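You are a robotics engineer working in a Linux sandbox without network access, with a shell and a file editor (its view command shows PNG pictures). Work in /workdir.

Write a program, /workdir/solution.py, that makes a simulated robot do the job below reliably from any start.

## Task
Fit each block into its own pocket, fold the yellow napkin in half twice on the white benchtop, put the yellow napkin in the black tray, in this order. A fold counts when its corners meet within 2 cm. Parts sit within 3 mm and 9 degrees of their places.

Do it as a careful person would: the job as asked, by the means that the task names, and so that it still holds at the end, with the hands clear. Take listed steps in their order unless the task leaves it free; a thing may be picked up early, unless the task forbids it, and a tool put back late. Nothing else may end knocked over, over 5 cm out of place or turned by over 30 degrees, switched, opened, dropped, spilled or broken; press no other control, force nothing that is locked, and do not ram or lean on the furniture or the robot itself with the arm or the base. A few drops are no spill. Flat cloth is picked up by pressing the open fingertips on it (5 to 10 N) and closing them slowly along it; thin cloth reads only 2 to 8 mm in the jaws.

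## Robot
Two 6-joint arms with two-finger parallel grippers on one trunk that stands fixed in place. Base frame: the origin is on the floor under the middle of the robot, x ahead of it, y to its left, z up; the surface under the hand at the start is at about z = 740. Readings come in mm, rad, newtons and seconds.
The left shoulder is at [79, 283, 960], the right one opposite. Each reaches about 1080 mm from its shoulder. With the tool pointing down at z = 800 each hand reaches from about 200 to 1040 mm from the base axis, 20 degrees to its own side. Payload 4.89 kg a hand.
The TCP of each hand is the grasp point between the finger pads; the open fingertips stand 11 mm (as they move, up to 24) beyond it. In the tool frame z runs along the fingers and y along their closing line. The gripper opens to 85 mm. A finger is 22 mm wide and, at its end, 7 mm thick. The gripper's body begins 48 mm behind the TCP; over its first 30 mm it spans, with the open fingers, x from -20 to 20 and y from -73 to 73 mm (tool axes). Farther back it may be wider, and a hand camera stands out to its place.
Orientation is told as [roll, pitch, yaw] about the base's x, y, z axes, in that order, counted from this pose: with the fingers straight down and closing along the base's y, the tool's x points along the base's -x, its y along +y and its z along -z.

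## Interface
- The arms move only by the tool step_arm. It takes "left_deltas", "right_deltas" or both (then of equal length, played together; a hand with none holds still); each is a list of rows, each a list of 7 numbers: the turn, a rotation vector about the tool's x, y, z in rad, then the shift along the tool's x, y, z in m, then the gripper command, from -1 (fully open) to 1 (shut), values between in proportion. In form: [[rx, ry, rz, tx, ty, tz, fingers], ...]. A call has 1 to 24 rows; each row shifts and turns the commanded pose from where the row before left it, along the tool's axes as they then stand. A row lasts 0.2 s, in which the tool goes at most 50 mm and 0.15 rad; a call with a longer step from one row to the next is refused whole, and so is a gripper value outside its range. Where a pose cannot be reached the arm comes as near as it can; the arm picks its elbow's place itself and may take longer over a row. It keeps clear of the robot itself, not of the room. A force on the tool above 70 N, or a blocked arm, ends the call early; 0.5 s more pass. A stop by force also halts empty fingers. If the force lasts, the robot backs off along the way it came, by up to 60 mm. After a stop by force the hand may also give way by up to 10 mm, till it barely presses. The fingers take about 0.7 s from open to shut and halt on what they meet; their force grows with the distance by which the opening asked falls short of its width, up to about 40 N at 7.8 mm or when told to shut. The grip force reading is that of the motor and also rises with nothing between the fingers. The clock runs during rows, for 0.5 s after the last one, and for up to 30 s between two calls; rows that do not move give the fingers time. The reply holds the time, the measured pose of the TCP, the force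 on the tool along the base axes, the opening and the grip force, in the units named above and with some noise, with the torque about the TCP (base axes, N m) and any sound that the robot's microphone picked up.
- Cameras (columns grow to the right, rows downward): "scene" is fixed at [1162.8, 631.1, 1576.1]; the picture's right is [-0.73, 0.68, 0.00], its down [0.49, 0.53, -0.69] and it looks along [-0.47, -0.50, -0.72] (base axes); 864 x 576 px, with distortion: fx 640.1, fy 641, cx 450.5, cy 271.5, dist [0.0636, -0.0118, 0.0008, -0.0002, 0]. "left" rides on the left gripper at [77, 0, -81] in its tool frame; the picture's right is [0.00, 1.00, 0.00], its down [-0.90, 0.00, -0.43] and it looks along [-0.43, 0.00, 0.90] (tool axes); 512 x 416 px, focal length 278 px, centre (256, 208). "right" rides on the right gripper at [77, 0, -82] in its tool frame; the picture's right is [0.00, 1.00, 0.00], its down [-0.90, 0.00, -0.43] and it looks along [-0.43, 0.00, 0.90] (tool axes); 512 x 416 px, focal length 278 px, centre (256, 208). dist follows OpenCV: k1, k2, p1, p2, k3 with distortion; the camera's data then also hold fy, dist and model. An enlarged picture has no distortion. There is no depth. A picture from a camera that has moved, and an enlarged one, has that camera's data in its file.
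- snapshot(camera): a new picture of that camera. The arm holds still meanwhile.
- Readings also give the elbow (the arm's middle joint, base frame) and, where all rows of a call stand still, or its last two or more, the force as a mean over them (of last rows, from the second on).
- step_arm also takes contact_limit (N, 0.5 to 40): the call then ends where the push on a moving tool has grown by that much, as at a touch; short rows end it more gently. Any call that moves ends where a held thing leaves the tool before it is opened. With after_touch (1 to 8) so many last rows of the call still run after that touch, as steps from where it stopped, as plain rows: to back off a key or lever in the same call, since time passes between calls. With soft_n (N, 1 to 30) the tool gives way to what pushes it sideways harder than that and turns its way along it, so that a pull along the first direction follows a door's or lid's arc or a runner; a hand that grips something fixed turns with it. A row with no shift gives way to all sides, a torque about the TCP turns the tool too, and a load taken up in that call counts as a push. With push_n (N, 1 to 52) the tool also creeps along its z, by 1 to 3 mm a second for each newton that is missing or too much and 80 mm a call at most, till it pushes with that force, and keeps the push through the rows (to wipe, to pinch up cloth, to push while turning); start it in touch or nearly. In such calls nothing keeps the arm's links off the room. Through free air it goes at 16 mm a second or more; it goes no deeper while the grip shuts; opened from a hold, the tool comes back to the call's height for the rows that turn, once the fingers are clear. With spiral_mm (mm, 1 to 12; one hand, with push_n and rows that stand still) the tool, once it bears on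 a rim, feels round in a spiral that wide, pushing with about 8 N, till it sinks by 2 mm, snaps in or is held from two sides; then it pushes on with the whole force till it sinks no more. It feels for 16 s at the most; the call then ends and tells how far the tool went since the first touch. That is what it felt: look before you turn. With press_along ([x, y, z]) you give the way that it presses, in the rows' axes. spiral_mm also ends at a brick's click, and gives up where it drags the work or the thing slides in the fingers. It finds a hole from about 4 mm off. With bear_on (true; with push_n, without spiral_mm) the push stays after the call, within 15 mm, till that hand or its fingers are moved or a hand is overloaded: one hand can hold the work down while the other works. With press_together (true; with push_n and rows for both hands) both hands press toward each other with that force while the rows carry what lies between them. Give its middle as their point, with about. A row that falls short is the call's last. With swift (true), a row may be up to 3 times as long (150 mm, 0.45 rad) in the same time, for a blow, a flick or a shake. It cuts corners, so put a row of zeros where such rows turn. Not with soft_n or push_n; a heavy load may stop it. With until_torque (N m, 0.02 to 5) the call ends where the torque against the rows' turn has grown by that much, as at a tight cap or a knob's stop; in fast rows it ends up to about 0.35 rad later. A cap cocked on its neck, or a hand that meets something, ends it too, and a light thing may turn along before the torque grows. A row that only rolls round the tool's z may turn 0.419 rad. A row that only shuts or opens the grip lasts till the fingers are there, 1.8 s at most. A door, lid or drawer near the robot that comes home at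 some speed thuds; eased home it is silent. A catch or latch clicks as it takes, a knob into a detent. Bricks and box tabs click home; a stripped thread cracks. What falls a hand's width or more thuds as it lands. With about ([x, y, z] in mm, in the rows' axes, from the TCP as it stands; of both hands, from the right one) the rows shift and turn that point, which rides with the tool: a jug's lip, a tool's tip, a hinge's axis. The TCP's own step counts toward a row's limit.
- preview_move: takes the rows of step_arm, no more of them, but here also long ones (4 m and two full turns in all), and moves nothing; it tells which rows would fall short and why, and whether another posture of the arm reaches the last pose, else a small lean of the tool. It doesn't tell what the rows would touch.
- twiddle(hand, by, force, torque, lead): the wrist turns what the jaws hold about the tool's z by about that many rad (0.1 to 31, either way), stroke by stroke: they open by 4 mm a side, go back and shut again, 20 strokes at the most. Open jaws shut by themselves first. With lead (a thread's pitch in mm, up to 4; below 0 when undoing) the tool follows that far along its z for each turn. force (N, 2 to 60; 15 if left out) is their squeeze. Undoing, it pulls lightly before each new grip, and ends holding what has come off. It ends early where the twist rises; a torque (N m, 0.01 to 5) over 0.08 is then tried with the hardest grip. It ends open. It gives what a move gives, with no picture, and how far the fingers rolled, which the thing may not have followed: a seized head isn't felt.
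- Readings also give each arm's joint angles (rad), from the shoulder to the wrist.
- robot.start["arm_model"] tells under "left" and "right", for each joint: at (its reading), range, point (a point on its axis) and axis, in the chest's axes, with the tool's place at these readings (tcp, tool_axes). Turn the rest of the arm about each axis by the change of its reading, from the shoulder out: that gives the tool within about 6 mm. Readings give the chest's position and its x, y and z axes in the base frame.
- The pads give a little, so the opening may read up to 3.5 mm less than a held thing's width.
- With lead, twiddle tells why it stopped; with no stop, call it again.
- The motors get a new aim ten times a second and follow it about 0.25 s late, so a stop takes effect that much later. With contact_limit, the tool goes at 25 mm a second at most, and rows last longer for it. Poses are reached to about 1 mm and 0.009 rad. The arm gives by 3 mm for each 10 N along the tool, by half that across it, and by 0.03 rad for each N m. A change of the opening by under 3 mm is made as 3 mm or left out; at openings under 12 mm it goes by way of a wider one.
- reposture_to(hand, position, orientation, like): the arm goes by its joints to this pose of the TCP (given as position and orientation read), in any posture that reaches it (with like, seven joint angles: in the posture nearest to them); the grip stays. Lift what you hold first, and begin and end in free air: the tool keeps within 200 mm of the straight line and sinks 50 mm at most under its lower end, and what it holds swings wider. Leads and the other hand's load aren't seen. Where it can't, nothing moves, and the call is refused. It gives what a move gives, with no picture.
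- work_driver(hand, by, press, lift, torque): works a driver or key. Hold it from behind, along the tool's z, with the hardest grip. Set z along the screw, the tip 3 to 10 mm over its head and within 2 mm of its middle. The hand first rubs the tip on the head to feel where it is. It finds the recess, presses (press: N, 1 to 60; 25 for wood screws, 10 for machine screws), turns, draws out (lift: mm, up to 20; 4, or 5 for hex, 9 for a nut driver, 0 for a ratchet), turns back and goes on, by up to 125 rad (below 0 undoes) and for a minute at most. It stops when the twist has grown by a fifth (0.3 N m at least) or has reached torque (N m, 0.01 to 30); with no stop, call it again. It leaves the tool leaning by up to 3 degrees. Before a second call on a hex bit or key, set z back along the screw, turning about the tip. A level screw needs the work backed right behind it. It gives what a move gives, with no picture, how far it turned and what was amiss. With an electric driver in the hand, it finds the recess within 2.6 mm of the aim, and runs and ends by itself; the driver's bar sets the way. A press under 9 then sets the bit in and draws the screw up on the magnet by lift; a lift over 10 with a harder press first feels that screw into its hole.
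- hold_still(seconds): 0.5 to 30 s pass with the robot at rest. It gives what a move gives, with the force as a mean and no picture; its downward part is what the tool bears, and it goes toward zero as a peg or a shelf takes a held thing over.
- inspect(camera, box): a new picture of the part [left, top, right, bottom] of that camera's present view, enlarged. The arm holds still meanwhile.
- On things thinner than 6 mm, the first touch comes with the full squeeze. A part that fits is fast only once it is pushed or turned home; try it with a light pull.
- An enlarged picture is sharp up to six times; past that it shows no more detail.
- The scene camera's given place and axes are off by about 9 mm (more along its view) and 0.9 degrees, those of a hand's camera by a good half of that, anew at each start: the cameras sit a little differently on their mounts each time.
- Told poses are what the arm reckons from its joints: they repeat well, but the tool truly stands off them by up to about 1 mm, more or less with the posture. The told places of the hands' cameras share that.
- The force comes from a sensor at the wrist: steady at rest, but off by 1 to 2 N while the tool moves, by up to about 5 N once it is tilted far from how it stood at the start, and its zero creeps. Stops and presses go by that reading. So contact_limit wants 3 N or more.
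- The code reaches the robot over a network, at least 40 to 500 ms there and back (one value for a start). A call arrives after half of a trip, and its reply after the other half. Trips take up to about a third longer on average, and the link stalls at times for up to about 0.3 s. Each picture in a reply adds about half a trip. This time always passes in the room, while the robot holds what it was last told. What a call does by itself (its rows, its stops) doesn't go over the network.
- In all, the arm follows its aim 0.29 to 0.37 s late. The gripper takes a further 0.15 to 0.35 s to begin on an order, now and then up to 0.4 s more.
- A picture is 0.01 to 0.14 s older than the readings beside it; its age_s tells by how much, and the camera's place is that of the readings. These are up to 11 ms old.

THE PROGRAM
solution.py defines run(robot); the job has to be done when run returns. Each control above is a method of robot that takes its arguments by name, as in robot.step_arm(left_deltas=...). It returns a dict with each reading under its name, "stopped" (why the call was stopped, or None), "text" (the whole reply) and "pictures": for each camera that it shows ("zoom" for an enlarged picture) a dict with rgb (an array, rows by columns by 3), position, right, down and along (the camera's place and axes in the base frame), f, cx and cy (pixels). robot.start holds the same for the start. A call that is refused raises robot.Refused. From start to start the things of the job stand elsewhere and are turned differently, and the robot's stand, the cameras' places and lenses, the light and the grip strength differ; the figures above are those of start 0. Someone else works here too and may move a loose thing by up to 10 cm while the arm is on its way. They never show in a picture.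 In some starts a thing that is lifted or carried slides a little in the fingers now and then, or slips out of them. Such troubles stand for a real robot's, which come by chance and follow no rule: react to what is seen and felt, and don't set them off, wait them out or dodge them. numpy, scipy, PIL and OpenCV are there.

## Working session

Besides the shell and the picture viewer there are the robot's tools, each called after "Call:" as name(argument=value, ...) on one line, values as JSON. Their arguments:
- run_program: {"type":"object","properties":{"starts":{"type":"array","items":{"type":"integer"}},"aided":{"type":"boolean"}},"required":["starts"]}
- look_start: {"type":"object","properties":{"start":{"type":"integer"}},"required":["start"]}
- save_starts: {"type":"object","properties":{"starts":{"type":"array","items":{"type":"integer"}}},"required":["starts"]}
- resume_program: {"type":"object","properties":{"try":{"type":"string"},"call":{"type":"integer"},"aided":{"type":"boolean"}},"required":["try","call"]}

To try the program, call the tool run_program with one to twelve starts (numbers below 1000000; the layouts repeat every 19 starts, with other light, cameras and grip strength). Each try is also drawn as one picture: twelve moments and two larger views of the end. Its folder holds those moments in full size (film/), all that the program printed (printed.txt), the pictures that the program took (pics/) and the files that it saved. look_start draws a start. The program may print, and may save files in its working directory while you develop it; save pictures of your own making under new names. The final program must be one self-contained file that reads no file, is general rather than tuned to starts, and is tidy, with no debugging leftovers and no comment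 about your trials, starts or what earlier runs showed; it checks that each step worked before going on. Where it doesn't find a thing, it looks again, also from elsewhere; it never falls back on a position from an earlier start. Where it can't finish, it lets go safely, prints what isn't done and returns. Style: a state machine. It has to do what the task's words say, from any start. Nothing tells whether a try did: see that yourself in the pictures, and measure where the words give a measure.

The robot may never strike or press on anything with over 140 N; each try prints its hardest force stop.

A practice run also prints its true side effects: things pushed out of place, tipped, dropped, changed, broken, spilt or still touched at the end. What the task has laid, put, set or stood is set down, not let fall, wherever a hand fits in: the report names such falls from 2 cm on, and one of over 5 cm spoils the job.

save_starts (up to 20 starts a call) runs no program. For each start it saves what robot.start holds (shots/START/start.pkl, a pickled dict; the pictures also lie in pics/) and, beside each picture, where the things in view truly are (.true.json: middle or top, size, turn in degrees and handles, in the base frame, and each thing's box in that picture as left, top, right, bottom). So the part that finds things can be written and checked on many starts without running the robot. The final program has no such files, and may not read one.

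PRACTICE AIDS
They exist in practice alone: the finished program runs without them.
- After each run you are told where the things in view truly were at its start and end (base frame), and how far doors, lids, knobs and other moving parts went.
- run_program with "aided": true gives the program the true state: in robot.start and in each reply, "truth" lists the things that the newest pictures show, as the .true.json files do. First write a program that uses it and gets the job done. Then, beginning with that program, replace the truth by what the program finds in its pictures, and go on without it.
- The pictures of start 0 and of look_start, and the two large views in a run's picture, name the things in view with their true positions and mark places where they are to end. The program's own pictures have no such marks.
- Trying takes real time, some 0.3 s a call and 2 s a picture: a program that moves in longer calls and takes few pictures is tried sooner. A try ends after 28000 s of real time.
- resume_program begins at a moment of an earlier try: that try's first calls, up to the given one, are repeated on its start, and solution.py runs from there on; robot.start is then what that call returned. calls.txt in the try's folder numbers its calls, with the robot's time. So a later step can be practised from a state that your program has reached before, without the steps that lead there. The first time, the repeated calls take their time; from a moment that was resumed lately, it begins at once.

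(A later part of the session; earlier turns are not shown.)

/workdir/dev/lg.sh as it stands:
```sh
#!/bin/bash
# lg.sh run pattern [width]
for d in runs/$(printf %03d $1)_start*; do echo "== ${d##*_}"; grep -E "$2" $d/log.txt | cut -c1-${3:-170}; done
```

```bash
cd /workdir && cat src/p7_blocks.py src/p4_grips.py
```

```text
# ---------------------------------------------------------------- handling the blocks

CARRY_Z = BENCH_Z + 62 + BLOCK_HEIGHT / 2


class BlockHand:
    """The left hand at work on the blocks. `hold` is the tool's frame in that of the block it holds."""

    def __init__(self, rig, scene):
        self.rig, self.scene, self.arm = rig, scene, rig.left
        self.shape = self.grip = self.hold = None
        self.for_pocket = False

    def seats(self, shape):
        return [shape.seat(self.scene.board, way) for way in range(shape.ways)]

    def grip_for(self, shape, holds, frame, goals):
        """A grip that keeps off the napkin as well, if there is one."""
        hard = self.scene.obstacles(shape)
        return (choose_grip(self.arm, holds, frame, goals, np.vstack([hard, self.scene.napkin_points()]), hard)
                or choose_grip(self.arm, holds, frame, goals, hard, hard))

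    def free_places(self, shape, near):
        """Places on the bench with room all round, the handiest first."""
        front = self.scene.front
        area = Plan((max(front + 70, 400), 20), (max(front + 260, 620), self.scene.board.p[1] + 200), 20.0)
        places = area.places.reshape(-1, 2)
        taken = np.vstack([self.scene.obstacles(shape)[::3], self.scene.napkin_points()[::5]])[:, :2]
        room = length(places[:, None] - taken).min(1)
        order = np.argsort(0.1 * length(places - near[:2]) - np.minimum(room, 110))
        chosen = []
        for place in places[order[room[order] > 45]]:
            if all(length(place - other) > 90 for other in chosen):
                chosen.append(place)
        return chosen[:4]

    def staging_grip(self, shape, frame):
        """A grip with which a block can be stood somewhere from where it can go to its pocket."""
        standing = frame.lean < 0.5
        holds = upright_holds(shape) if standing else raising_holds(shape, frame)
        for place in self.free_places(shape, frame.p):
            stages = [Frame(at_height(place, BENCH_Z + BLOCK_HEIGHT / 2), turn(yaw))
                      for yaw in np.radians(np.arange(0, 360, 30))]
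            onward = [(self.grip_for(shape, upright_holds(shape), stage, self.seats(shape)), stage) for stage in stages]
            good = [stage for grip, stage in onward if grip]
            grip = good and self.grip_for(shape, holds, frame, good)
            if grip or not standing and (grip := self.grip_for(shape, holds, frame, stages)):
                return grip
        return None

    def plan(self):
        """Choose the next block and its grip. Far pockets come first, while the hand can lean over the near ones."""
        scene = self.scene
        for shape in sorted(scene.loose, key=lambda s: -length(s.seat(scene.board).p - self.arm.base)):
            frame = scene.loose[shape]
            grip = frame.lean < 0.5 and self.grip_for(shape, upright_holds(shape), frame, self.seats(shape))
            self.for_pocket = bool(grip)
            grip = grip or self.staging_grip(shape, frame)
            if grip:
                self.shape, self.grip = shape, grip
                return
        raise Trouble("no block can be gripped")

    def take(self):
        """Grip the chosen block and lift it; False if it has been moved in the meantime."""
        rig, scene, arm, shape, grip = self.rig, self.scene, self.arm, self.shape, self.grip
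        arm.order = grip.opening
        rig.travel(arm, (scene.loose[shape] @ grip.hold).backed(LOOK_BACK))
        seen = scene.track(shape, 0.55)
        if seen is None:
            return False
        scene.loose[shape] = seen
        pick = seen @ grip.hold
        rig.go({arm: [pick.backed(32)]})
        touched = rig.move({arm: [pick]}, step=5, contact_limit=5)
        again = None if touched else scene.track(shape, 0.3)
        if again is None or length(again.p - seen.p) > 3:
            rig.go({arm: [arm.pose.backed(45)]}, step=20)
            return False
        rig.set_fingers({arm: 0})
        self.hold = self.squared(seen.inverse() @ arm.pose)
        del scene.loose[shape]
        self.check_width()
        rig.go({arm: [arm.pose.raised(max(30.0, CARRY_Z - seen.p[2]))]}, step=(20,), rest=1)
        self.check_hold(*scene.look(self.held().carry(shape.corners * 1.5)))
        return True

    def squared(self, hold):
        """A measured hold, after the closing jaws have centred the block and squared it up."""
        planned = self.grip.hold
        line = planned.R[:, 1]
        return Frame(hold.p - line * ((hold.p - planned.p) @ line), planned.R)

    def held(self):
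        return self.arm.pose @ self.hold.inverse()

    def check_width(self):
        if not -5.0 < self.arm.opening - self.grip.width < 3.0:
            raise Trouble(f"the jaws read {self.arm.opening:.0f} mm on the {self.shape.name} block")

    def check_hold(self, picture, colours):
        """See whether the block has slid in the fingers, and correct the hold if so."""
        self.check_width()
        expected = self.held()
        axes = picture.tool.R
        near = fit_block(picture, self.shape, expected, freedoms((3, 0.5, 3), (0.01, 0.08, 0.02), axes),
                         (4, 2, 1, 0.8), inner=True)
        far = fit_block(picture, self.shape, expected, freedoms((8, 0.5, 8), (0.01, 0.25, 0.05), axes),
                        (12, 8, 5, 3, 1.5, 0.8), inner=True)
        fit = far if far.support > near.support + 0.1 else near
        slid = length(fit.frame.p - expected.p) > 2.0 or length(rotvec_of(fit.frame.R @ expected.R.T)) > 0.07
        if slid and fit.support > 0.55:
            self.hold = fit.frame.inverse() @ self.arm.pose

    def bring_over(self, goal):
        """Carry the block over everything to above a goal."""
        arm = self.arm
        above = (goal @ self.hold).raised(CARRY_Z - goal.p[2])
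        self.rig.go({arm: self.rig.crossing(arm, above, above.p[2])}, step=40, rest=1)
        self.check_width()

    def fit(self):
        """Put the held block into its pocket and let go; False if it will not go in."""
        rig, scene, arm, shape = self.rig, self.scene, self.arm, self.shape
        in_board = scene.board.inverse() @ self.grip.goal
        for _ in range(3):
            self.bring_over(scene.board @ in_board)
            both = np.vstack([scene.board.carry(BOARD_CORNERS), self.held().carry(shape.corners)])
            picture, colours = scene.look(both)
            self.check_hold(picture, colours)
            if not scene.track_board(picture, {**scene.blocks(), shape: self.held()}):
                scene.find_board()
                continue
            place = scene.board @ in_board @ self.hold
            if not arm.reaches(place, margin=0) or hand_room(place, self.grip.width + 7, scene.obstacles()) < -1:
                return False
            rig.go({arm: [place.raised(POCKET_DEPTH + 22), place.raised(POCKET_DEPTH + 10)]}, step=12)
            rig.move({arm: [place.raised(-6)]}, step=2.5, contact_limit=4)
            for feeling in (dict(push_n=6), dict(push_n=10, spiral_mm=3)):
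                if arm.pose.p[2] - place.p[2] > 4:
                    rig.play({arm: [arm.still()] * 5}, press_along=straight_down(arm.pose), **feeling)
            self.check_width()
            if arm.pose.p[2] - place.p[2] <= 4:
                self.release()
                return True
        return False

    def set_down(self, goal):
        """Stand the held block on the bench."""
        arm, shape = self.arm, self.shape
        self.bring_over(goal)
        self.check_hold(*self.scene.look(self.held().carry(shape.corners * 1.5)))
        place = goal @ self.hold
        self.rig.go({arm: [place.raised(16)]}, step=20)
        self.rig.move({arm: [place.raised(-10)]}, step=4, contact_limit=4)
        self.scene.loose[shape] = goal
        self.release()

    def set_aside(self):
        """Put whatever the hand holds down on a free place, turned as it is."""
        held = self.held()
        low = held.carry(self.shape.corners)[:, 2].min()
        for place in self.free_places(self.shape, held.p) + [held.p]:
            pose = self.arm.pose.shifted(at_height(place[:2] - held.p[:2], BENCH_Z - low))
            if self.arm.reaches(pose, margin=0):
                self.rig.move({self.arm: self.rig.crossing(self.arm, pose.raised(25), pose.p[2] + 62)}, step=35)
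                self.rig.move({self.arm: [pose.raised(-15)]}, step=5, contact_limit=4)
                break
        self.release()

    def release(self):
        arm = self.arm
        self.hold = None
        self.rig.set_fingers({arm: min(FULL_OPENING, max(arm.opening, self.grip.width) + 7)})
        self.rig.go({arm: [arm.pose.raised(25), arm.pose.raised(65)]}, step=(12, 25), rest=1)

    def check_seated(self):
        """Look whether the block that was just let go sits in its pocket."""
        scene, seat = self.scene, self.shape.seat(self.scene.board)
        picture, colours = scene.look(seat.carry(self.shape.corners * 2.2))
        scene.track_board(picture, {**scene.blocks(), self.shape: seat})
        if scene.shows_seated(picture, colours, self.shape):
            scene.seated.add(self.shape)
        return self.shape in scene.seated
# ---------------------------------------------------------------- choosing a grip on a block

Grip = namedtuple("Grip", "hold width opening goal cost")
PITCHES = np.radians([0, 10, -10, 20, -20, 30, -26, 38, -31, 45])
LOOK_BACK = 80.0


def surface_points(section, low, high, spacing=5.0):
    """Points on the sides and the top of a prism."""
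    edge = np.vstack([np.linspace(a, b, int(length(b - a) / spacing) + 1, endpoint=False)
                      for a, b in zip(section, np.roll(section, -1, 0))])
    middle = section.mean(0)
    rings = int(length(edge - middle).min() / (2 * spacing)) + 1
    top = [at_height(middle + (edge - middle) * k / rings, high) for k in range(rings)]
    return np.vstack(top + [at_height(edge, z) for z in np.linspace(low, high, 4)])


BLOCK_POINTS = {s: surface_points(s.section, -BLOCK_HEIGHT / 2, BLOCK_HEIGHT / 2) for s in SHAPES}
BOARD_POINTS = surface_points(BOARD_OUTLINE, -BOARD_HEIGHT, 0, 6.0)


def hand_room(pose, opening, points, solid=False):
    """The least distance of the hand from the benchtop and from some points; `solid` counts the gap
    between the fingers as part of the hand."""
    boxes = hand_boxes(opening) + solid * [((-11, 11), (-opening / 2, opening / 2), (-45, tip_reach(opening)))]
    boxes = np.sort(np.array(boxes, float), axis=2)
    middle, half = boxes.mean(2), (boxes[..., 1] - boxes[..., 0]) / 2
    room = (pose.carry(middle)[:, 2] - half @ np.abs(pose.R[2])).min() - BENCH_Z
    near = points[length(points - pose.p) < 190]
    if len(near):
        beyond = np.abs(pose.local(near)[:, None] - middle) - half
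        room = min(room, (length(np.maximum(beyond, 0)) + np.minimum(beyond.max(2), 0)).min())
    return room


def jaws_on(shape, line):
    """The point midway between the jaws, and their opening, when they close on a block along a line."""
    across = shape.section @ towards(line)
    along = shape.section @ left_of(towards(line))
    touching = along[(across > across.max() - 0.5) | (across < across.min() + 0.5)]
    middle = towards(line) * (across.max() + across.min()) + left_of(towards(line)) * (touching.max() + touching.min())
    return middle / 2, float(np.ptp(across))


def upright_holds(shape):
    """Tool frames in a standing block's frame, each with the width held and a cost."""
    holds = []
    for line, squares in shape.lines:
        middle, width = jaws_on(shape, line)
        for pitch in PITCHES:
            depth = 10.0 if abs(pitch) < 0.4 else 8.0
            pads = tool_pose(at_height(middle, BLOCK_HEIGHT / 2 - depth), line - np.pi / 2, pitch)
            holds.append((pads.backed(tip_reach(width) - 10), width, np.degrees(abs(pitch)) + 35 * (not squares)))
    return holds


def raising_holds(shape, block):
    """Holds on a lying block with which it can be stood on its end at -z."""
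    holds = []
    for line in heading(np.cross(block.R[2], UP)) + np.array([0, np.pi]):
        middle, width = jaws_on(shape, line)
        for pitch in np.radians([50, 55, 60, 65, -30, -35]):
            for depth in (11.0, 16.0):
                pads = tool_pose(at_height(middle, BLOCK_HEIGHT / 2 - depth), line - np.pi / 2, pitch)
                hold = pads.backed(tip_reach(width) - 10)
                lowest = (block @ hold).carry(box_corners((-11, 11), (0,), (tip_reach(width),)))[:, 2].min()
                lift = max(0.0, block.carry(shape.corners)[:, 2].min() + 1.5 - lowest)
                if (block @ hold).R[2, 2] < -0.45:
                    holds.append((hold.shifted(lift * block.R[2]), width, abs(np.degrees(pitch) - 55) / 3 + depth))
    return holds


def choose_grip(arm, holds, block, goals, around_block, around_goal):
    """The cheapest hold with which the arm can take a block and set it at one of the goals."""
    best = None
    for hold, width, cost in sorted(holds, key=lambda entry: entry[2]):
        if best and cost >= best.cost:
            break
        pick = block @ hold
        if not arm.reaches(pick, pick.backed(LOOK_BACK), pick.raised(55)):
            continue
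        rooms = {opening: min(hand_room(pick.backed(b), opening, around_block) for b in (0, 12, 25))
                 for opening in (width + 18, width + 12, width + 8)}
        opening = max(rooms, key=lambda o: min(rooms[o], 5) + 0.4 * o)
        if rooms[opening] < 0.5:
            continue
        for goal in goals:
            place = goal @ hold
            if not arm.reaches(place, place.raised(45)):
                continue
            swing = abs(arm.angles(place)[0] - arm.angles(pick)[0]) + abs(arm.angles(pick)[0] - arm.angles(arm.pose)[0])
            total = (cost + 3 * swing + 6 * max(0, 5 - rooms[opening]) + (width + 18 - opening)
                     + max(0, 30 - min(arm.slack(place), arm.slack(pick))) / 2
                     + 15 * max(0, max(abs(arm.posture(p).twist) for p in (pick, place)) - 2.5))
            if best and total >= best.cost:
                continue
            room = min(hand_room(place, width + 7, around_goal), arm.ground_room(place), arm.ground_room(pick))
            total += 4 * max(0, 4 - room)
            if room >= 0.5 and not (best and total >= best.cost):
                best = Grip(hold, width, opening, goal, total)
    return best
```

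```bash
cd /workdir && dev/lg.sh 91 'GAPS (check_q|pat_d|check_t)' | cut -c1-170; cat dev/sh.py; python3 dev/sh.py 4 480 91_136,91_139,91_149,91_143,91_145,91_140,91_134,91_135,91_138 o_check_q
```

```text
== start133
== start134
[572 1185s/2029] GAPS check_quarter [5, 4, 11, 8, 11, 13] MAX 14 [[-3, 4, 1], [4, -1, 1], [-7, -3, 9]]
[623 1281s/2318] GAPS pat_down [2, 5, 12, 6, 10, 13] MAX 14 [[1, -2, 1], [5, 3, 1], [2, -8, 9]]
[636 1309s/2360] GAPS check_tray [3, 4, 12, 5, 10, 13] MAX 14 [[1, -3, 1], [4, 2, 1], [2, -9, 9]]
== start135
[376 688s/1062] GAPS check_quarter [3, 6, 11, 4, 11, 7] MAX 11 [[-1, -3, 1], [-5, -3, 2], [-10, 2, 5]]
[418 788s/1275] GAPS pat_down [2, 5, 9, 5, 11, 6] MAX 11 [[2, 1, 1], [1, -4, 4], [-3, -9, 3]]
[429 814s/1306] GAPS check_tray [3, 4, 8, 5, 11, 7] MAX 11 [[3, 1, 0], [1, -3, 3], [-5, -7, 2]]
== start136
[332 674s/980] GAPS check_quarter [43, 13, 3, 44, 40, 14] MAX 45 [[-27, -34, 0], [-1, 0, 13], [-3, -2, -1]]
[371 774s/1173] GAPS pat_down [2, 50, 111, 48, 113, 141] MAX 142 
[384 803s/1209] GAPS check_tray [1, 50, 111, 50, 112, 142] MAX 142 
== start138
[923 1839s/3499] GAPS check_quarter [21, 11, 10, 13, 14, 7] MAX 21 [[2, -21, -4], [-1, -8, -8], [-5, -9, -2]]
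[982 1962s/3685] GAPS pat_down [17, 16, 15, 18, 15, 11] MAX 18 [[17, 2, 3], [6, 15, -3], [6, 12, 8]]
[995 1988s/3718] GAPS check_tray [12, 11, 5, 13, 8, 7] MAX 13 [[12, -1, -2], [5, 10, -4], [5, 3, -1]]
== start139
[638 1271s/2280] GAPS check_quarter [22, 17, 33, 8, 50, 48] MAX 50 [[1, 22, 0], [6, 16, 2], [-28, -19, -1]]
[677 1365s/2487] GAPS pat_down [20, 17, 55, 23, 44, 54] MAX 56 [[8, -2, -19], [12, 13, -2], [44, -28, -19]]
[688 1391s/2525] GAPS check_tray [18, 16, 52, 21, 35, 56] MAX 56 [[18, -5, -2], [8, 14, 0], [44, -29, 2]]
== start140
[350 642s/982] GAPS check_quarter [1, 7, 5, 7, 6, 2] MAX 7 [[-1, -1, 1], [-3, 6, 2], [-3, 5, 0]]
[390 741s/1173] GAPS pat_down [3, 17, 70, 16, 70, 70] MAX 70 [[-1, -1, 3], [-13, -12, 1], [40, -58, 0]]
[403 767s/1196] GAPS check_tray [2, 18, 71, 17, 71, 70] MAX 71 [[-1, -1, 2], [-13, -13, 0], [40, -59, -1]]
== start141
[788 1792s/3186] GAPS check_quarter [87, 2, 7, 88, 85, 5] MAX 88 
== start143
[635 1442s/2418] GAPS check_quarter [18, 8, 6, 21, 14, 14] MAX 21 [[-16, -3, 9], [3, -8, 1], [-6, 3, 1]]
[686 1553s/2627] GAPS pat_down [28, 7, 8, 25, 21, 6] MAX 29 [[-17, -22, 8], [-7, 0, 0], [-6, -6, 0]]
[697 1582s/2662] GAPS check_tray [28, 7, 8, 25, 21, 6] MAX 29 [[-17, -22, 8], [-7, 0, 0], [-6, -6, 0]]
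== start145
[416 778s/1185] GAPS check_quarter [1, 8, 17, 8, 16, 20] MAX 20 [[0, 0, 1], [8, 0, 2], [-7, -4, 15]]
[453 864s/1332] GAPS pat_down [2, 5, 14, 4, 14, 16] MAX 16 [[1, 2, 1], [-2, 5, 1], [-2, -7, 12]]
[466 889s/1360] GAPS check_tray [2, 5, 12, 4, 14, 15] MAX 15 [[1, 2, 0], [-2, 5, 1], [-3, -7, 10]]
[958 1970s/3386] GAPS check_quarter [4, 7, 5, 5, 1, 5] MAX 7 [[-2, 4, 1], [-3, 5, -4], [-3, 5, 1]]
[995 2056s/3552] GAPS pat_down [5, 8, 7, 8, 2, 8] MAX 8 [[-4, -4, 0], [-2, -2, -8], [-6, -4, -1]]
[1008 2081s/3579] GAPS check_tray [4, 6, 6, 3, 2, 3] MAX 6 [[-3, -3, 0], [-4, -4, -3], [-5, -4, 0]]
== start146
== start149
[494 1027s/1657] GAPS check_quarter [12, 9, 44, 7, 53, 50] MAX 53 [[8, 6, -7], [9, 2, -1], [-17, -41, -5]]
[530 1114s/1856] GAPS pat_down [18, 10, 44, 10, 43, 43] MAX 44 [[10, 12, -9], [6, 8, 0], [38, -21, -8]]
[541 1141s/1885] GAPS check_tray [17, 10, 44, 6, 44, 44] MAX 45 [[10, 13, -5], [6, 9, -1], [38, -22, -4]]
[750 1637s/2886] GAPS check_quarter [7, 12, 4, 19, 4, 16] MAX 19 [[-5, 5, 2], [10, -7, 4], [-1, 4, 0]]
[783 1721s/3060] GAPS pat_down [20, 9, 7, 23, 13, 12] MAX 23 [[-8, -18, 6], [3, 2, 9], [-1, -7, 1]]
[794 1748s/3097] GAPS check_tray [19, 10, 6, 23, 12, 12] MAX 23 [[-7, -17, 5], [4, 3, 9], [-1, -6, 2]]
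import sys,pickle,glob,numpy as np,cv2
# sh.py cols width run[,run..] sel[,sel..]   sel = number or tag prefix ; run = 005_10
cols,w=int(sys.argv[1]),int(sys.argv[2]); ims=[]
for r in sys.argv[3].split(','):
    a,b=r.split('_'); d=f'runs/{int(a):03d}_start{b}'
    for f in sorted(glob.glob(d+'/k/*.pkl')):
        k=pickle.load(open(f,'rb')); n=int(f.split('/')[-1][:-4])
        if any((s.isdigit() and int(s)==n) or (not s.isdigit() and k['tag'].startswith(s)) or s=='all' for s in sys.argv[4].split(',')):
            im=cv2.imdecode(k['data']['rgb'],1)[...,::-1].copy()
            im=np.uint8(np.clip(im*(225/max(40,np.percentile(im,99))),0,255))
            dd=k['data']; R=np.column_stack([dd['right'],dd['down'],dd['along']])
            for t in k['truth'] or []:
                if 'own_corners' in t and len(sys.argv)<6:
                    for i,c in enumerate(t['own_corners']):
                        q=(np.array(c)-dd['position'])@R
                        if q[2]>10:
                            p=(int(dd['cx']+dd['f']*q[0]/q[2]),int(dd['cy']+dd['f']*q[1]/q[2]))
                            cv2.circle(im,p,4,(0,0,255),1); cv2.putText(im,str(i),(p[0]+4,p[1]-4),0,.5,(0,0,255),1)
            im=cv2.resize(im,(w,int(w*416/512)),interpolation=cv2.INTER_AREA)
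            cv2.putText(im,f"{b} {n} {k['tag']}",(4,14),0,.45,(0,255,0),1); ims.append(im)
while len(ims)%cols: ims.append(ims[0]*0)
cv2.imwrite('v/a.png',np.vstack([np.hstack(ims[i:i+cols]) for i in range(0,len(ims),cols)]))
```

View /workdir/v/a.png

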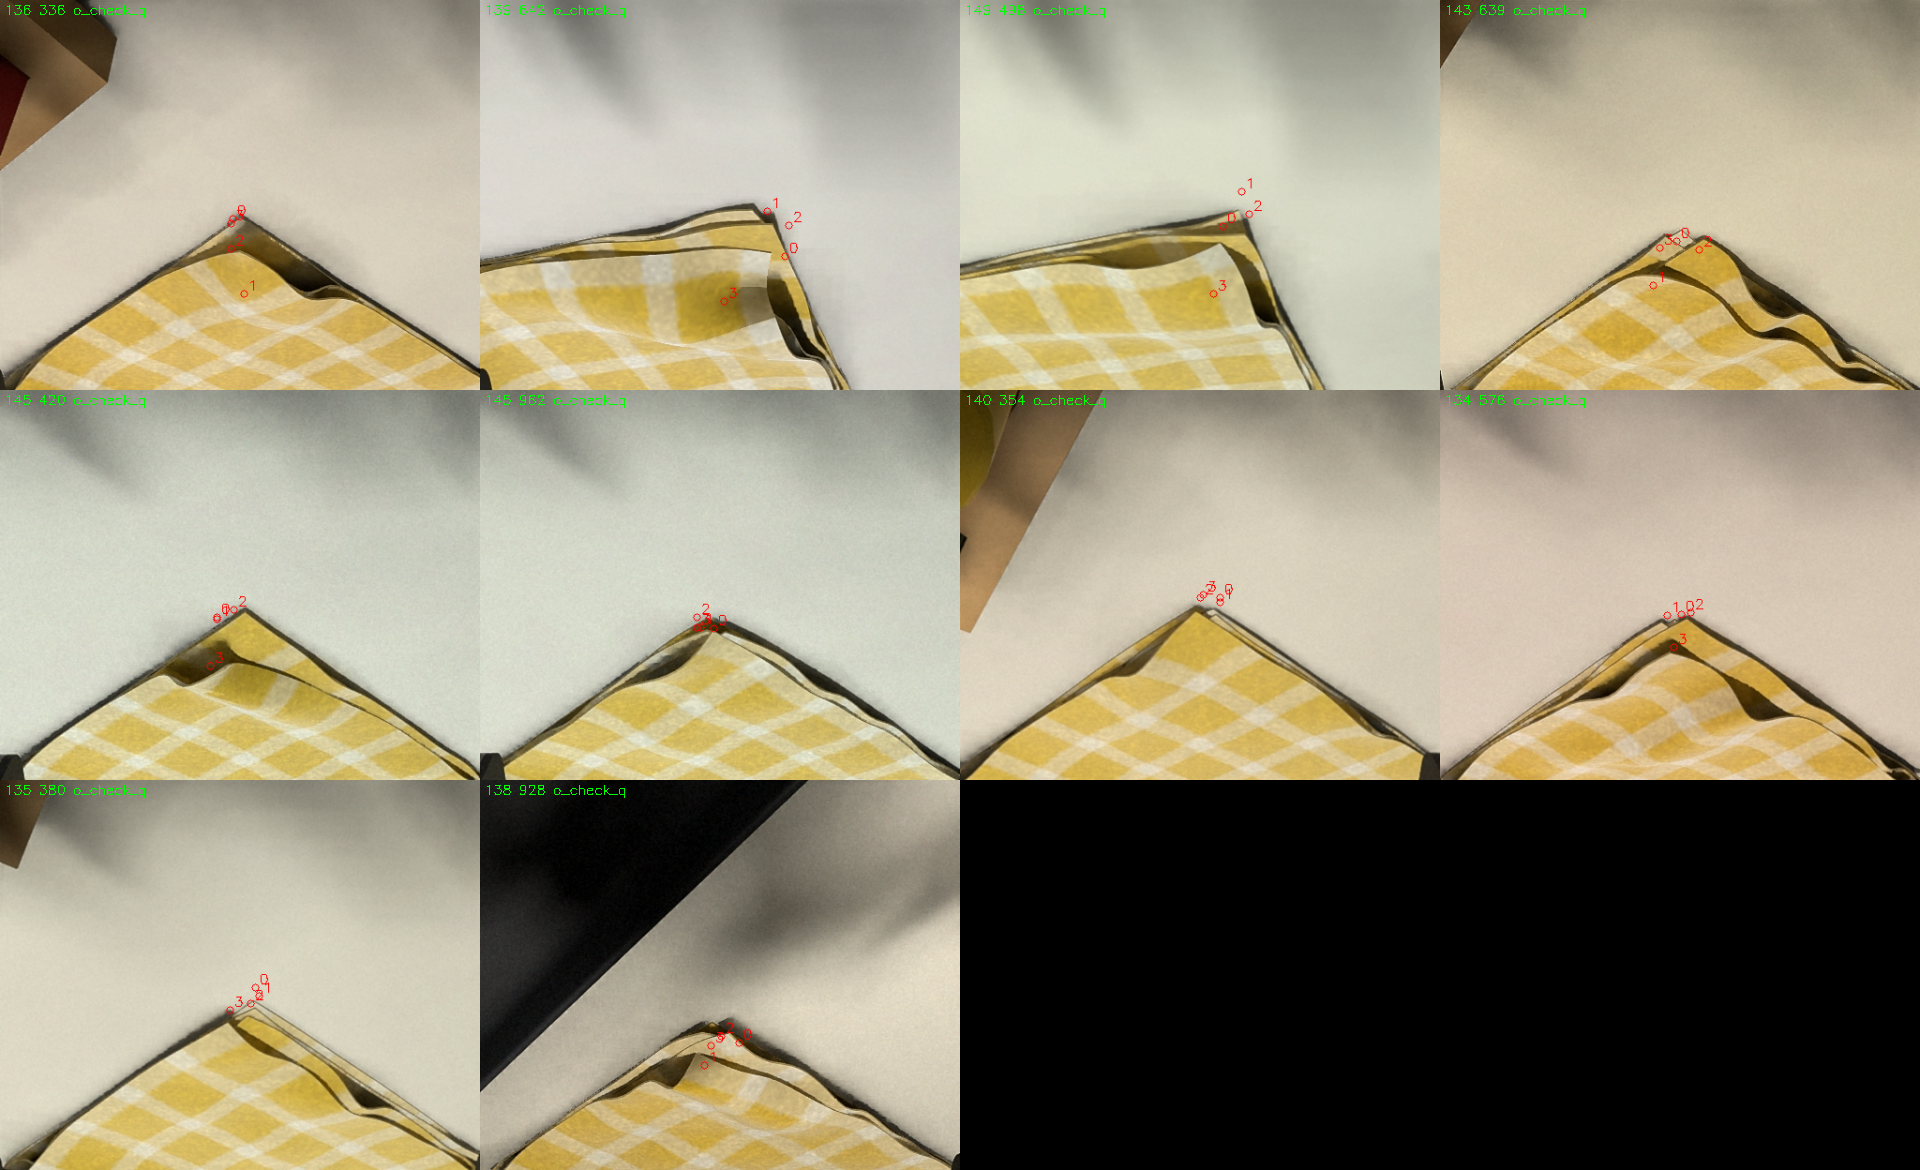

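```bash
cd /workdir && for r in 77 78 79 80 81 82 83 85; do echo "#### $r"; dev/lg.sh $r 'GAPS|FACES' | cut -c1-140 | head -12; done; ls /tmp/src_* -d; grep -n "def fold_over" -A16 /tmp/src_ctx1[12]*/p8_napkin.py | cut -c1-200 | head -60
```

```text
#### 77
== start15
[6 762s/9] GAPS check_half [9, 331, 333, 330, 332, 7] MAX 333 
[26 815s/80] FACES right 3.0 pitch 0.85
[44 851s/168] GAPS check_quarter [8, 5, 11, 8, 11, 6] MAX 11 [[-1, 6, 6], [0, -2, 5], [3, -4, 10]]
#### 78
== start15
[6 762s/7] GAPS check_half [9, 331, 333, 330, 332, 7] MAX 333 
[21 798s/45] GAPS fold_twice [9, 327, 327, 327, 327, 17] MAX 327 
[26 815s/63] FACES right 9.2 pitch 0.85
[39 849s/135] GAPS check_quarter [8, 8, 119, 9, 123, 114] MAX 124 
[57 892s/183] GAPS stow [20, 17, 119, 9, 128, 119] MAX 128 
[62 908s/201] FACES right 2.2 pitch 0.85
[74 937s/286] GAPS check_tray [24, 96, 137, 74, 149, 176] MAX 176 
#### 79
== start15
[6 762s/9] GAPS check_half [9, 331, 333, 330, 332, 7] MAX 333 
[21 799s/59] GAPS fold_twice [9, 323, 323, 323, 323, 17] MAX 323 
[26 816s/74] FACES right 1.9 pitch 0.85
[47 852s/150] GAPS check_quarter [6, 1, 7, 7, 5, 7] MAX 8 [[0, 6, 0], [0, -1, 1], [-3, 5, 5]]
[65 894s/192] GAPS stow [13, 11, 15, 8, 5, 7] MAX 15 [[-12, 0, 6], [-5, 0, 10], [-11, -4, 10]]
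[70 911s/208] FACES right 3.0 pitch 0.85
[82 940s/275] GAPS check_tray [6, 3, 3, 9, 7, 3] MAX 9 [[-6, 0, 0], [3, 1, 2], [1, -2, 3]]
#### 80
== start15
[6 762s/8] GAPS check_half [9, 331, 333, 330, 332, 7] MAX 333 
[21 798s/54] GAPS fold_twice [8, 327, 327, 327, 327, 18] MAX 327 
[26 814s/71] FACES right 1.9 pitch 0.85
[47 850s/165] GAPS check_quarter [6, 1, 7, 7, 4, 8] MAX 9 [[-1, 6, 0], [1, -1, 1], [-3, 6, 4]]
[65 894s/211] GAPS stow [11, 10, 14, 6, 4, 7] MAX 14 [[-11, -1, 4], [-6, 0, 8], [-12, -4, 7]]
[70 910s/230] FACES right 3.0 pitch 0.85
[82 940s/316] GAPS check_tray [6, 2, 4, 8, 6, 5] MAX 8 [[-6, 0, 0], [2, 0, 2], [-2, -4, 2]]
#### 81
== start76
[753 1539s/2240] GAPS check_half [1, 333, 333, 334, 334, 1] MAX 334 
[767 1576s/2286] GAPS fold_twice [1, 330, 323, 331, 324, 10] MAX 331 
[772 1594s/2306] FACES right 1.9 pitch 0.85
[789 1632s/2389] GAPS check_quarter [5, 10, 16, 14, 14, 19] MAX 19 [[-4, 3, 0], [3, -10, 2], [-13, -3, 10]]
== start77
[301 569s/1018] GAPS check_half [3, 337, 333, 337, 333, 5] MAX 337 
[322 606s/1083] GAPS fold_twice [3, 338, 334, 337, 333, 4] MAX 338 
[327 622s/1109] FACES right 2.0 pitch 0.85
[341 654s/1203] GAPS check_quarter [1, 5, 7, 6, 5, 8] MAX 9 [[-1, 1, 1], [5, 3, 1], [-3, 6, 2]]
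[355 685s/1252] GAPS stow [4, 7, 12, 5, 8, 10] MAX 12 [[-2, 0, 4], [-4, 5, 4], [-9, -4, 7]]
[360 701s/1276] FACES right 3.1 pitch 0.86
#### 82
== start15
[6 762s/8] GAPS check_half [9, 331, 333, 330, 332, 7] MAX 333 
[21 799s/59] GAPS fold_twice [8, 326, 328, 325, 327, 6] MAX 328 
[26 815s/76] FACES right 1.9 pitch 0.85
[41 840s/140] GAPS check_quarter [7, 31, 33, 34, 34, 7] MAX 34 [[1, 5, 6], [-31, -6, 2], [-33, 1, 5]]
#### 83
== start15
[6 762s/9] GAPS check_half [9, 331, 333, 330, 332, 7] MAX 333 
[21 799s/64] GAPS fold_twice [8, 319, 321, 319, 321, 6] MAX 321 
[26 815s/86] FACES right 1.9 pitch 0.85
[42 841s/165] GAPS check_quarter [6, 9, 11, 13, 10, 7] MAX 13 [[0, 6, 3], [-7, -5, 3], [-9, 2, 6]]
#### 85
== start15
[6 762s/9] GAPS check_half [9, 331, 333, 330, 332, 7] MAX 333 
[21 798s/61] GAPS fold_twice [9, 328, 330, 328, 330, 13] MAX 330 
[27 815s/82] FACES right 1.9 pitch 0.85 [573.0, -211.0]
[36 838s/136] GAPS check_quarter [6, 13, 12, 16, 12, 8] MAX 16 [[1, 6, 0], [13, -5, 0], [12, 2, 4]]
[53 881s/192] GAPS stow [8, 13, 16, 15, 13, 10] MAX 16 [[-8, 0, 2], [2, 12, 5], [-7, 11, 10]]
[59 899s/217] FACES right 3.0 pitch 0.85 [573.0, -189.0]
[71 928s/307] GAPS check_tray [3, 17, 14, 17, 13, 5] MAX 18 [[-3, 2, 1], [9, 15, 0], [4, 14, 2]]
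/tmp/src_ctx10
/tmp/src_ctx11
/tmp/src_ctx12a
/tmp/src_ctx13a
/tmp/src_ctx14a
/tmp/src_ctx9
/tmp/src_ctx11/p8_napkin.py:455:    def fold_over(self, sheet, pickup):
/tmp/src_ctx11/p8_napkin.py-456-        """Take the halved napkin's overhanging end by its faces, draw the napkin back till its far end is within reach, and lay one end on the other."""
/tmp/src_ctx11/p8_napkin.py-457-        rig, arm = self.rig, self.rig.right
/tmp/src_ctx11/p8_napkin.py-458-        (near, outward), (far, way) = sheet.end((-1, 0)), sheet.end((1, 0))
/tmp/src_ctx11/p8_napkin.py-459-        along = unit(far - near)
/tmp/src_ctx11/p8_napkin.py-460-        self.take_edge(arm, far - HALF_LENGTH * along, turn(heading(-outward)) @ pickup.axes)
/tmp/src_ctx11/p8_napkin.py-461-        self.check_held(least=1.0)
/tmp/src_ctx11/p8_napkin.py-462-        pitch = arm.pose.lean
/tmp/src_ctx11/p8_napkin.py-463-
/tmp/src_ctx11/p8_napkin.py-464-        def pose_at(way, run, height, lean):
/tmp/src_ctx11/p8_napkin.py-465-            end = Frame(at_height(far, BENCH_Z), turn(heading(way)))
/tmp/src_ctx11/p8_napkin.py-466-            return end @ Frame((run, 0, height), turn(0, pitch - lean) @ pickup.axes).backed(tip_reach(0))
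/tmp/src_ctx11/p8_napkin.py-467-
/tmp/src_ctx11/p8_napkin.py-468-        back = next((back for back in (0, 30, 60, 90, 110)
/tmp/src_ctx11/p8_napkin.py-469-                     if arm.reaches(pose_at(along, -GRIP_DEPTH - back, 20, -LAYING_PITCH).backed(30), margin=10)), 130)
/tmp/src_ctx11/p8_napkin.py-470-        rig.go({arm: [pose_at(along, -305 - 0.3 * back, 55, min(pitch, 0.7)), pose_at(along, -258 - back, 107, min(pitch, 0.5))]}, step=10, rest=1)
/tmp/src_ctx11/p8_napkin.py-471-        far, way = self.scene.find_napkin_end(far - back * along, along)
--
/tmp/src_ctx12a/p8_napkin.py:473:    def fold_over(self, ledge, far):
/tmp/src_ctx12a/p8_napkin.py-474-        """Take the halved napkin's overhanging end and roll it over on to the far end. A low start keeps the corners
/tmp/src_ctx12a/p8_napkin.py-475-        from flopping back, and a higher finish keeps the upper half from dragging the lower one along."""
/tmp/src_ctx12a/p8_napkin.py-476-        arm, near = self.rig.right, ledge.local(far.carry((-HALF_LENGTH, 0, 0)))
/tmp/src_ctx12a/p8_napkin.py-477-        pitch, twist = self.take_edge(ledge @ Frame((0, near[1], 0)), least=1.0)
/tmp/src_ctx12a/p8_napkin.py-478-        path = [(-283, 35, min(pitch, 0.5)), (-263, 50, 0.1), (-228, 50, -0.3), (-178, 45, -0.45), (-123, 58, -0.45),
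/tmp/src_ctx12a/p8_napkin.py-479-                (-78, 70, -0.45), (-42, 62, -0.45), (-18, 40, -0.45), (-2, 18, -0.45)]
/tmp/src_ctx12a/p8_napkin.py-480-        poses = [pitched(far, run + near[0] + 2, height, lean, twist) for run, height, lean in path]
/tmp/src_ctx12a/p8_napkin.py-481-        self.rig.go({arm: [arm.leaning_out(pose, pose.backed(-tip_reach(0)).p) for pose in poses]}, step=10, rest=1)
/tmp/src_ctx12a/p8_napkin.py-482-        self.check_held(least=1.0)
/tmp/src_ctx12a/p8_napkin.py-483-        self.let_edge_go(5 * far.R[:, 0])
/tmp/src_ctx12a/p8_napkin.py-484-
/tmp/src_ctx12a/p8_napkin.py-485-    def stow(self, ledge, far):
/tmp/src_ctx12a/p8_napkin.py-486-        """Take all layers of the folded napkin at their overhanging hems, let it hang, and trail it down in the tray."""
/tmp/src_ctx12a/p8_napkin.py-487-        rig, arm, half = self.rig, self.rig.right, NAPKIN_SIDE / 4
/tmp/src_ctx12a/p8_napkin.py-488-        here = ledge @ Frame((0, ledge.local(far.carry((-QUARTER_SIDE, 0, 0)))[1], 0))
/tmp/src_ctx12a/p8_napkin.py-489-        _, twist = self.take_edge(here, least=2.0)
```

```bash
cd /workdir && python3 dev/sh.py 4 480 91_136,91_139,91_149,91_143,91_145,91_140,91_134,91_135,91_138 o_check_t
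```

```text
(no output)
```

View /workdir/v/a.png

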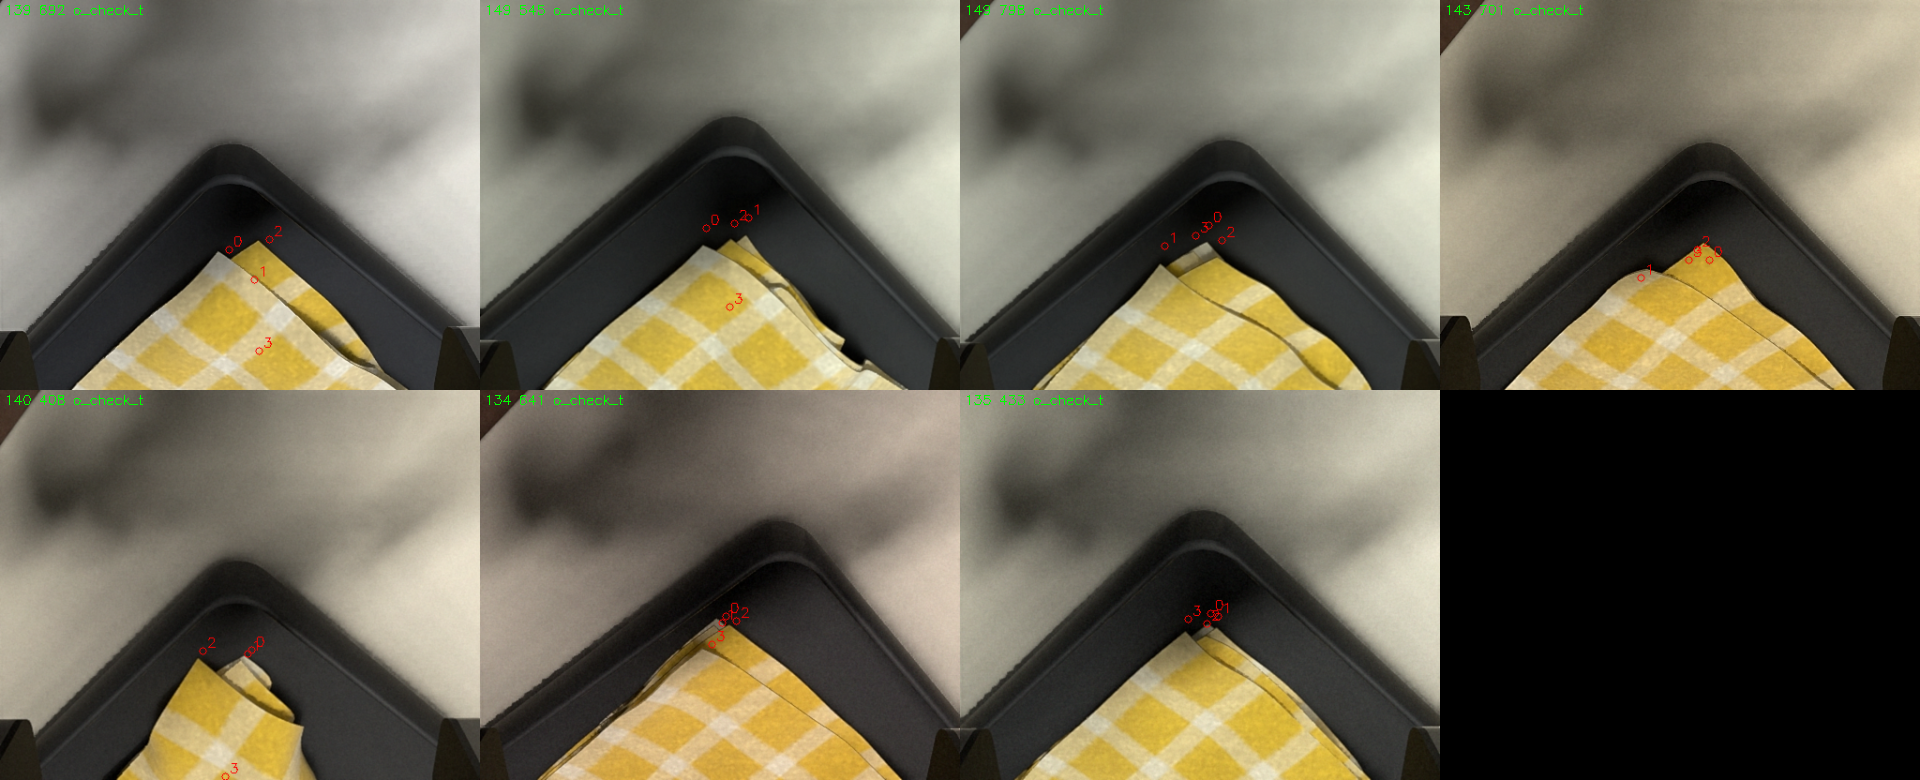

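```bash
cd /workdir && dev/lg.sh 91 'GAPS (fold_tw|check_h)|NAP (g_fold)' | cut -c1-170 | grep -A9 -E "start(136|139|149|143|140)"; python3 dev/sh.py 4 480 91_136,91_139,91_149,91_143,91_140,91_135 s_fold_tw,g_fold_tw
```

```text
== start136
[300 593s/824] GAPS check_half [335, 339, 4, 6, 331, 335] MAX 339 
[317 631s/887] GAPS fold_twice [331, 331, 3, 11, 328, 328] MAX 331 
[857 1952s/3398] GAPS check_half [8, 333, 304, 325, 296, 29] MAX 333 
== start138
[812 1668s/3159] GAPS check_half [3, 335, 331, 332, 328, 10] MAX 335 
[871 1734s/3332] GAPS fold_twice [2, 306, 304, 305, 302, 11] MAX 307 
[888 1766s/3374] GAPS fold_twice [1, 323, 321, 322, 320, 11] MAX 324 
[905 1798s/3419] GAPS fold_twice [1, 329, 326, 328, 325, 11] MAX 329 
== start139
[608 1196s/2081] GAPS check_half [334, 338, 8, 6, 326, 330] MAX 338 
[623 1232s/2157] GAPS fold_twice [328, 333, 9, 7, 319, 324] MAX 333 
== start140
[319 568s/848] GAPS check_half [332, 336, 6, 6, 328, 332] MAX 336 
[335 602s/899] GAPS fold_twice [331, 333, 5, 10, 328, 330] MAX 333 
== start141
[697 1594s/2836] GAPS check_half [334, 337, 7, 8, 328, 331] MAX 337 
[735 1667s/2983] GAPS fold_twice [301, 324, 8, 23, 294, 317] MAX 324 
[752 1704s/3030] GAPS fold_twice [308, 332, 7, 24, 302, 326] MAX 333 
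[770 1743s/3086] GAPS fold_twice [312, 335, 7, 25, 306, 329] MAX 335 
== start143
[345 710s/926] GAPS check_half [335, 344, 11, 9, 324, 333] MAX 344 
[597 1356s/2255] GAPS check_half [335, 340, 7, 5, 328, 333] MAX 340 
[618 1397s/2322] GAPS fold_twice [323, 333, 6, 13, 317, 327] MAX 333 
== start145
[386 704s/1065] GAPS check_half [4, 335, 331, 334, 330, 8] MAX 335 
[401 739s/1118] GAPS fold_twice [5, 328, 319, 328, 319, 14] MAX 328 
[928 1897s/3237] GAPS check_half [4, 330, 324, 332, 326, 14] MAX 332 
[943 1932s/3302] GAPS fold_twice [4, 323, 316, 326, 319, 15] MAX 326 
== start146
== start149
[464 950s/1515] GAPS check_half [332, 333, 13, 7, 333, 334] MAX 334 
[479 987s/1571] GAPS fold_twice [325, 325, 19, 8, 327, 327] MAX 327 
[720 1560s/2757] GAPS check_half [334, 335, 4, 8, 331, 332] MAX 335 
[735 1596s/2810] GAPS fold_twice [329, 328, 4, 7, 326, 325] MAX 329 
```

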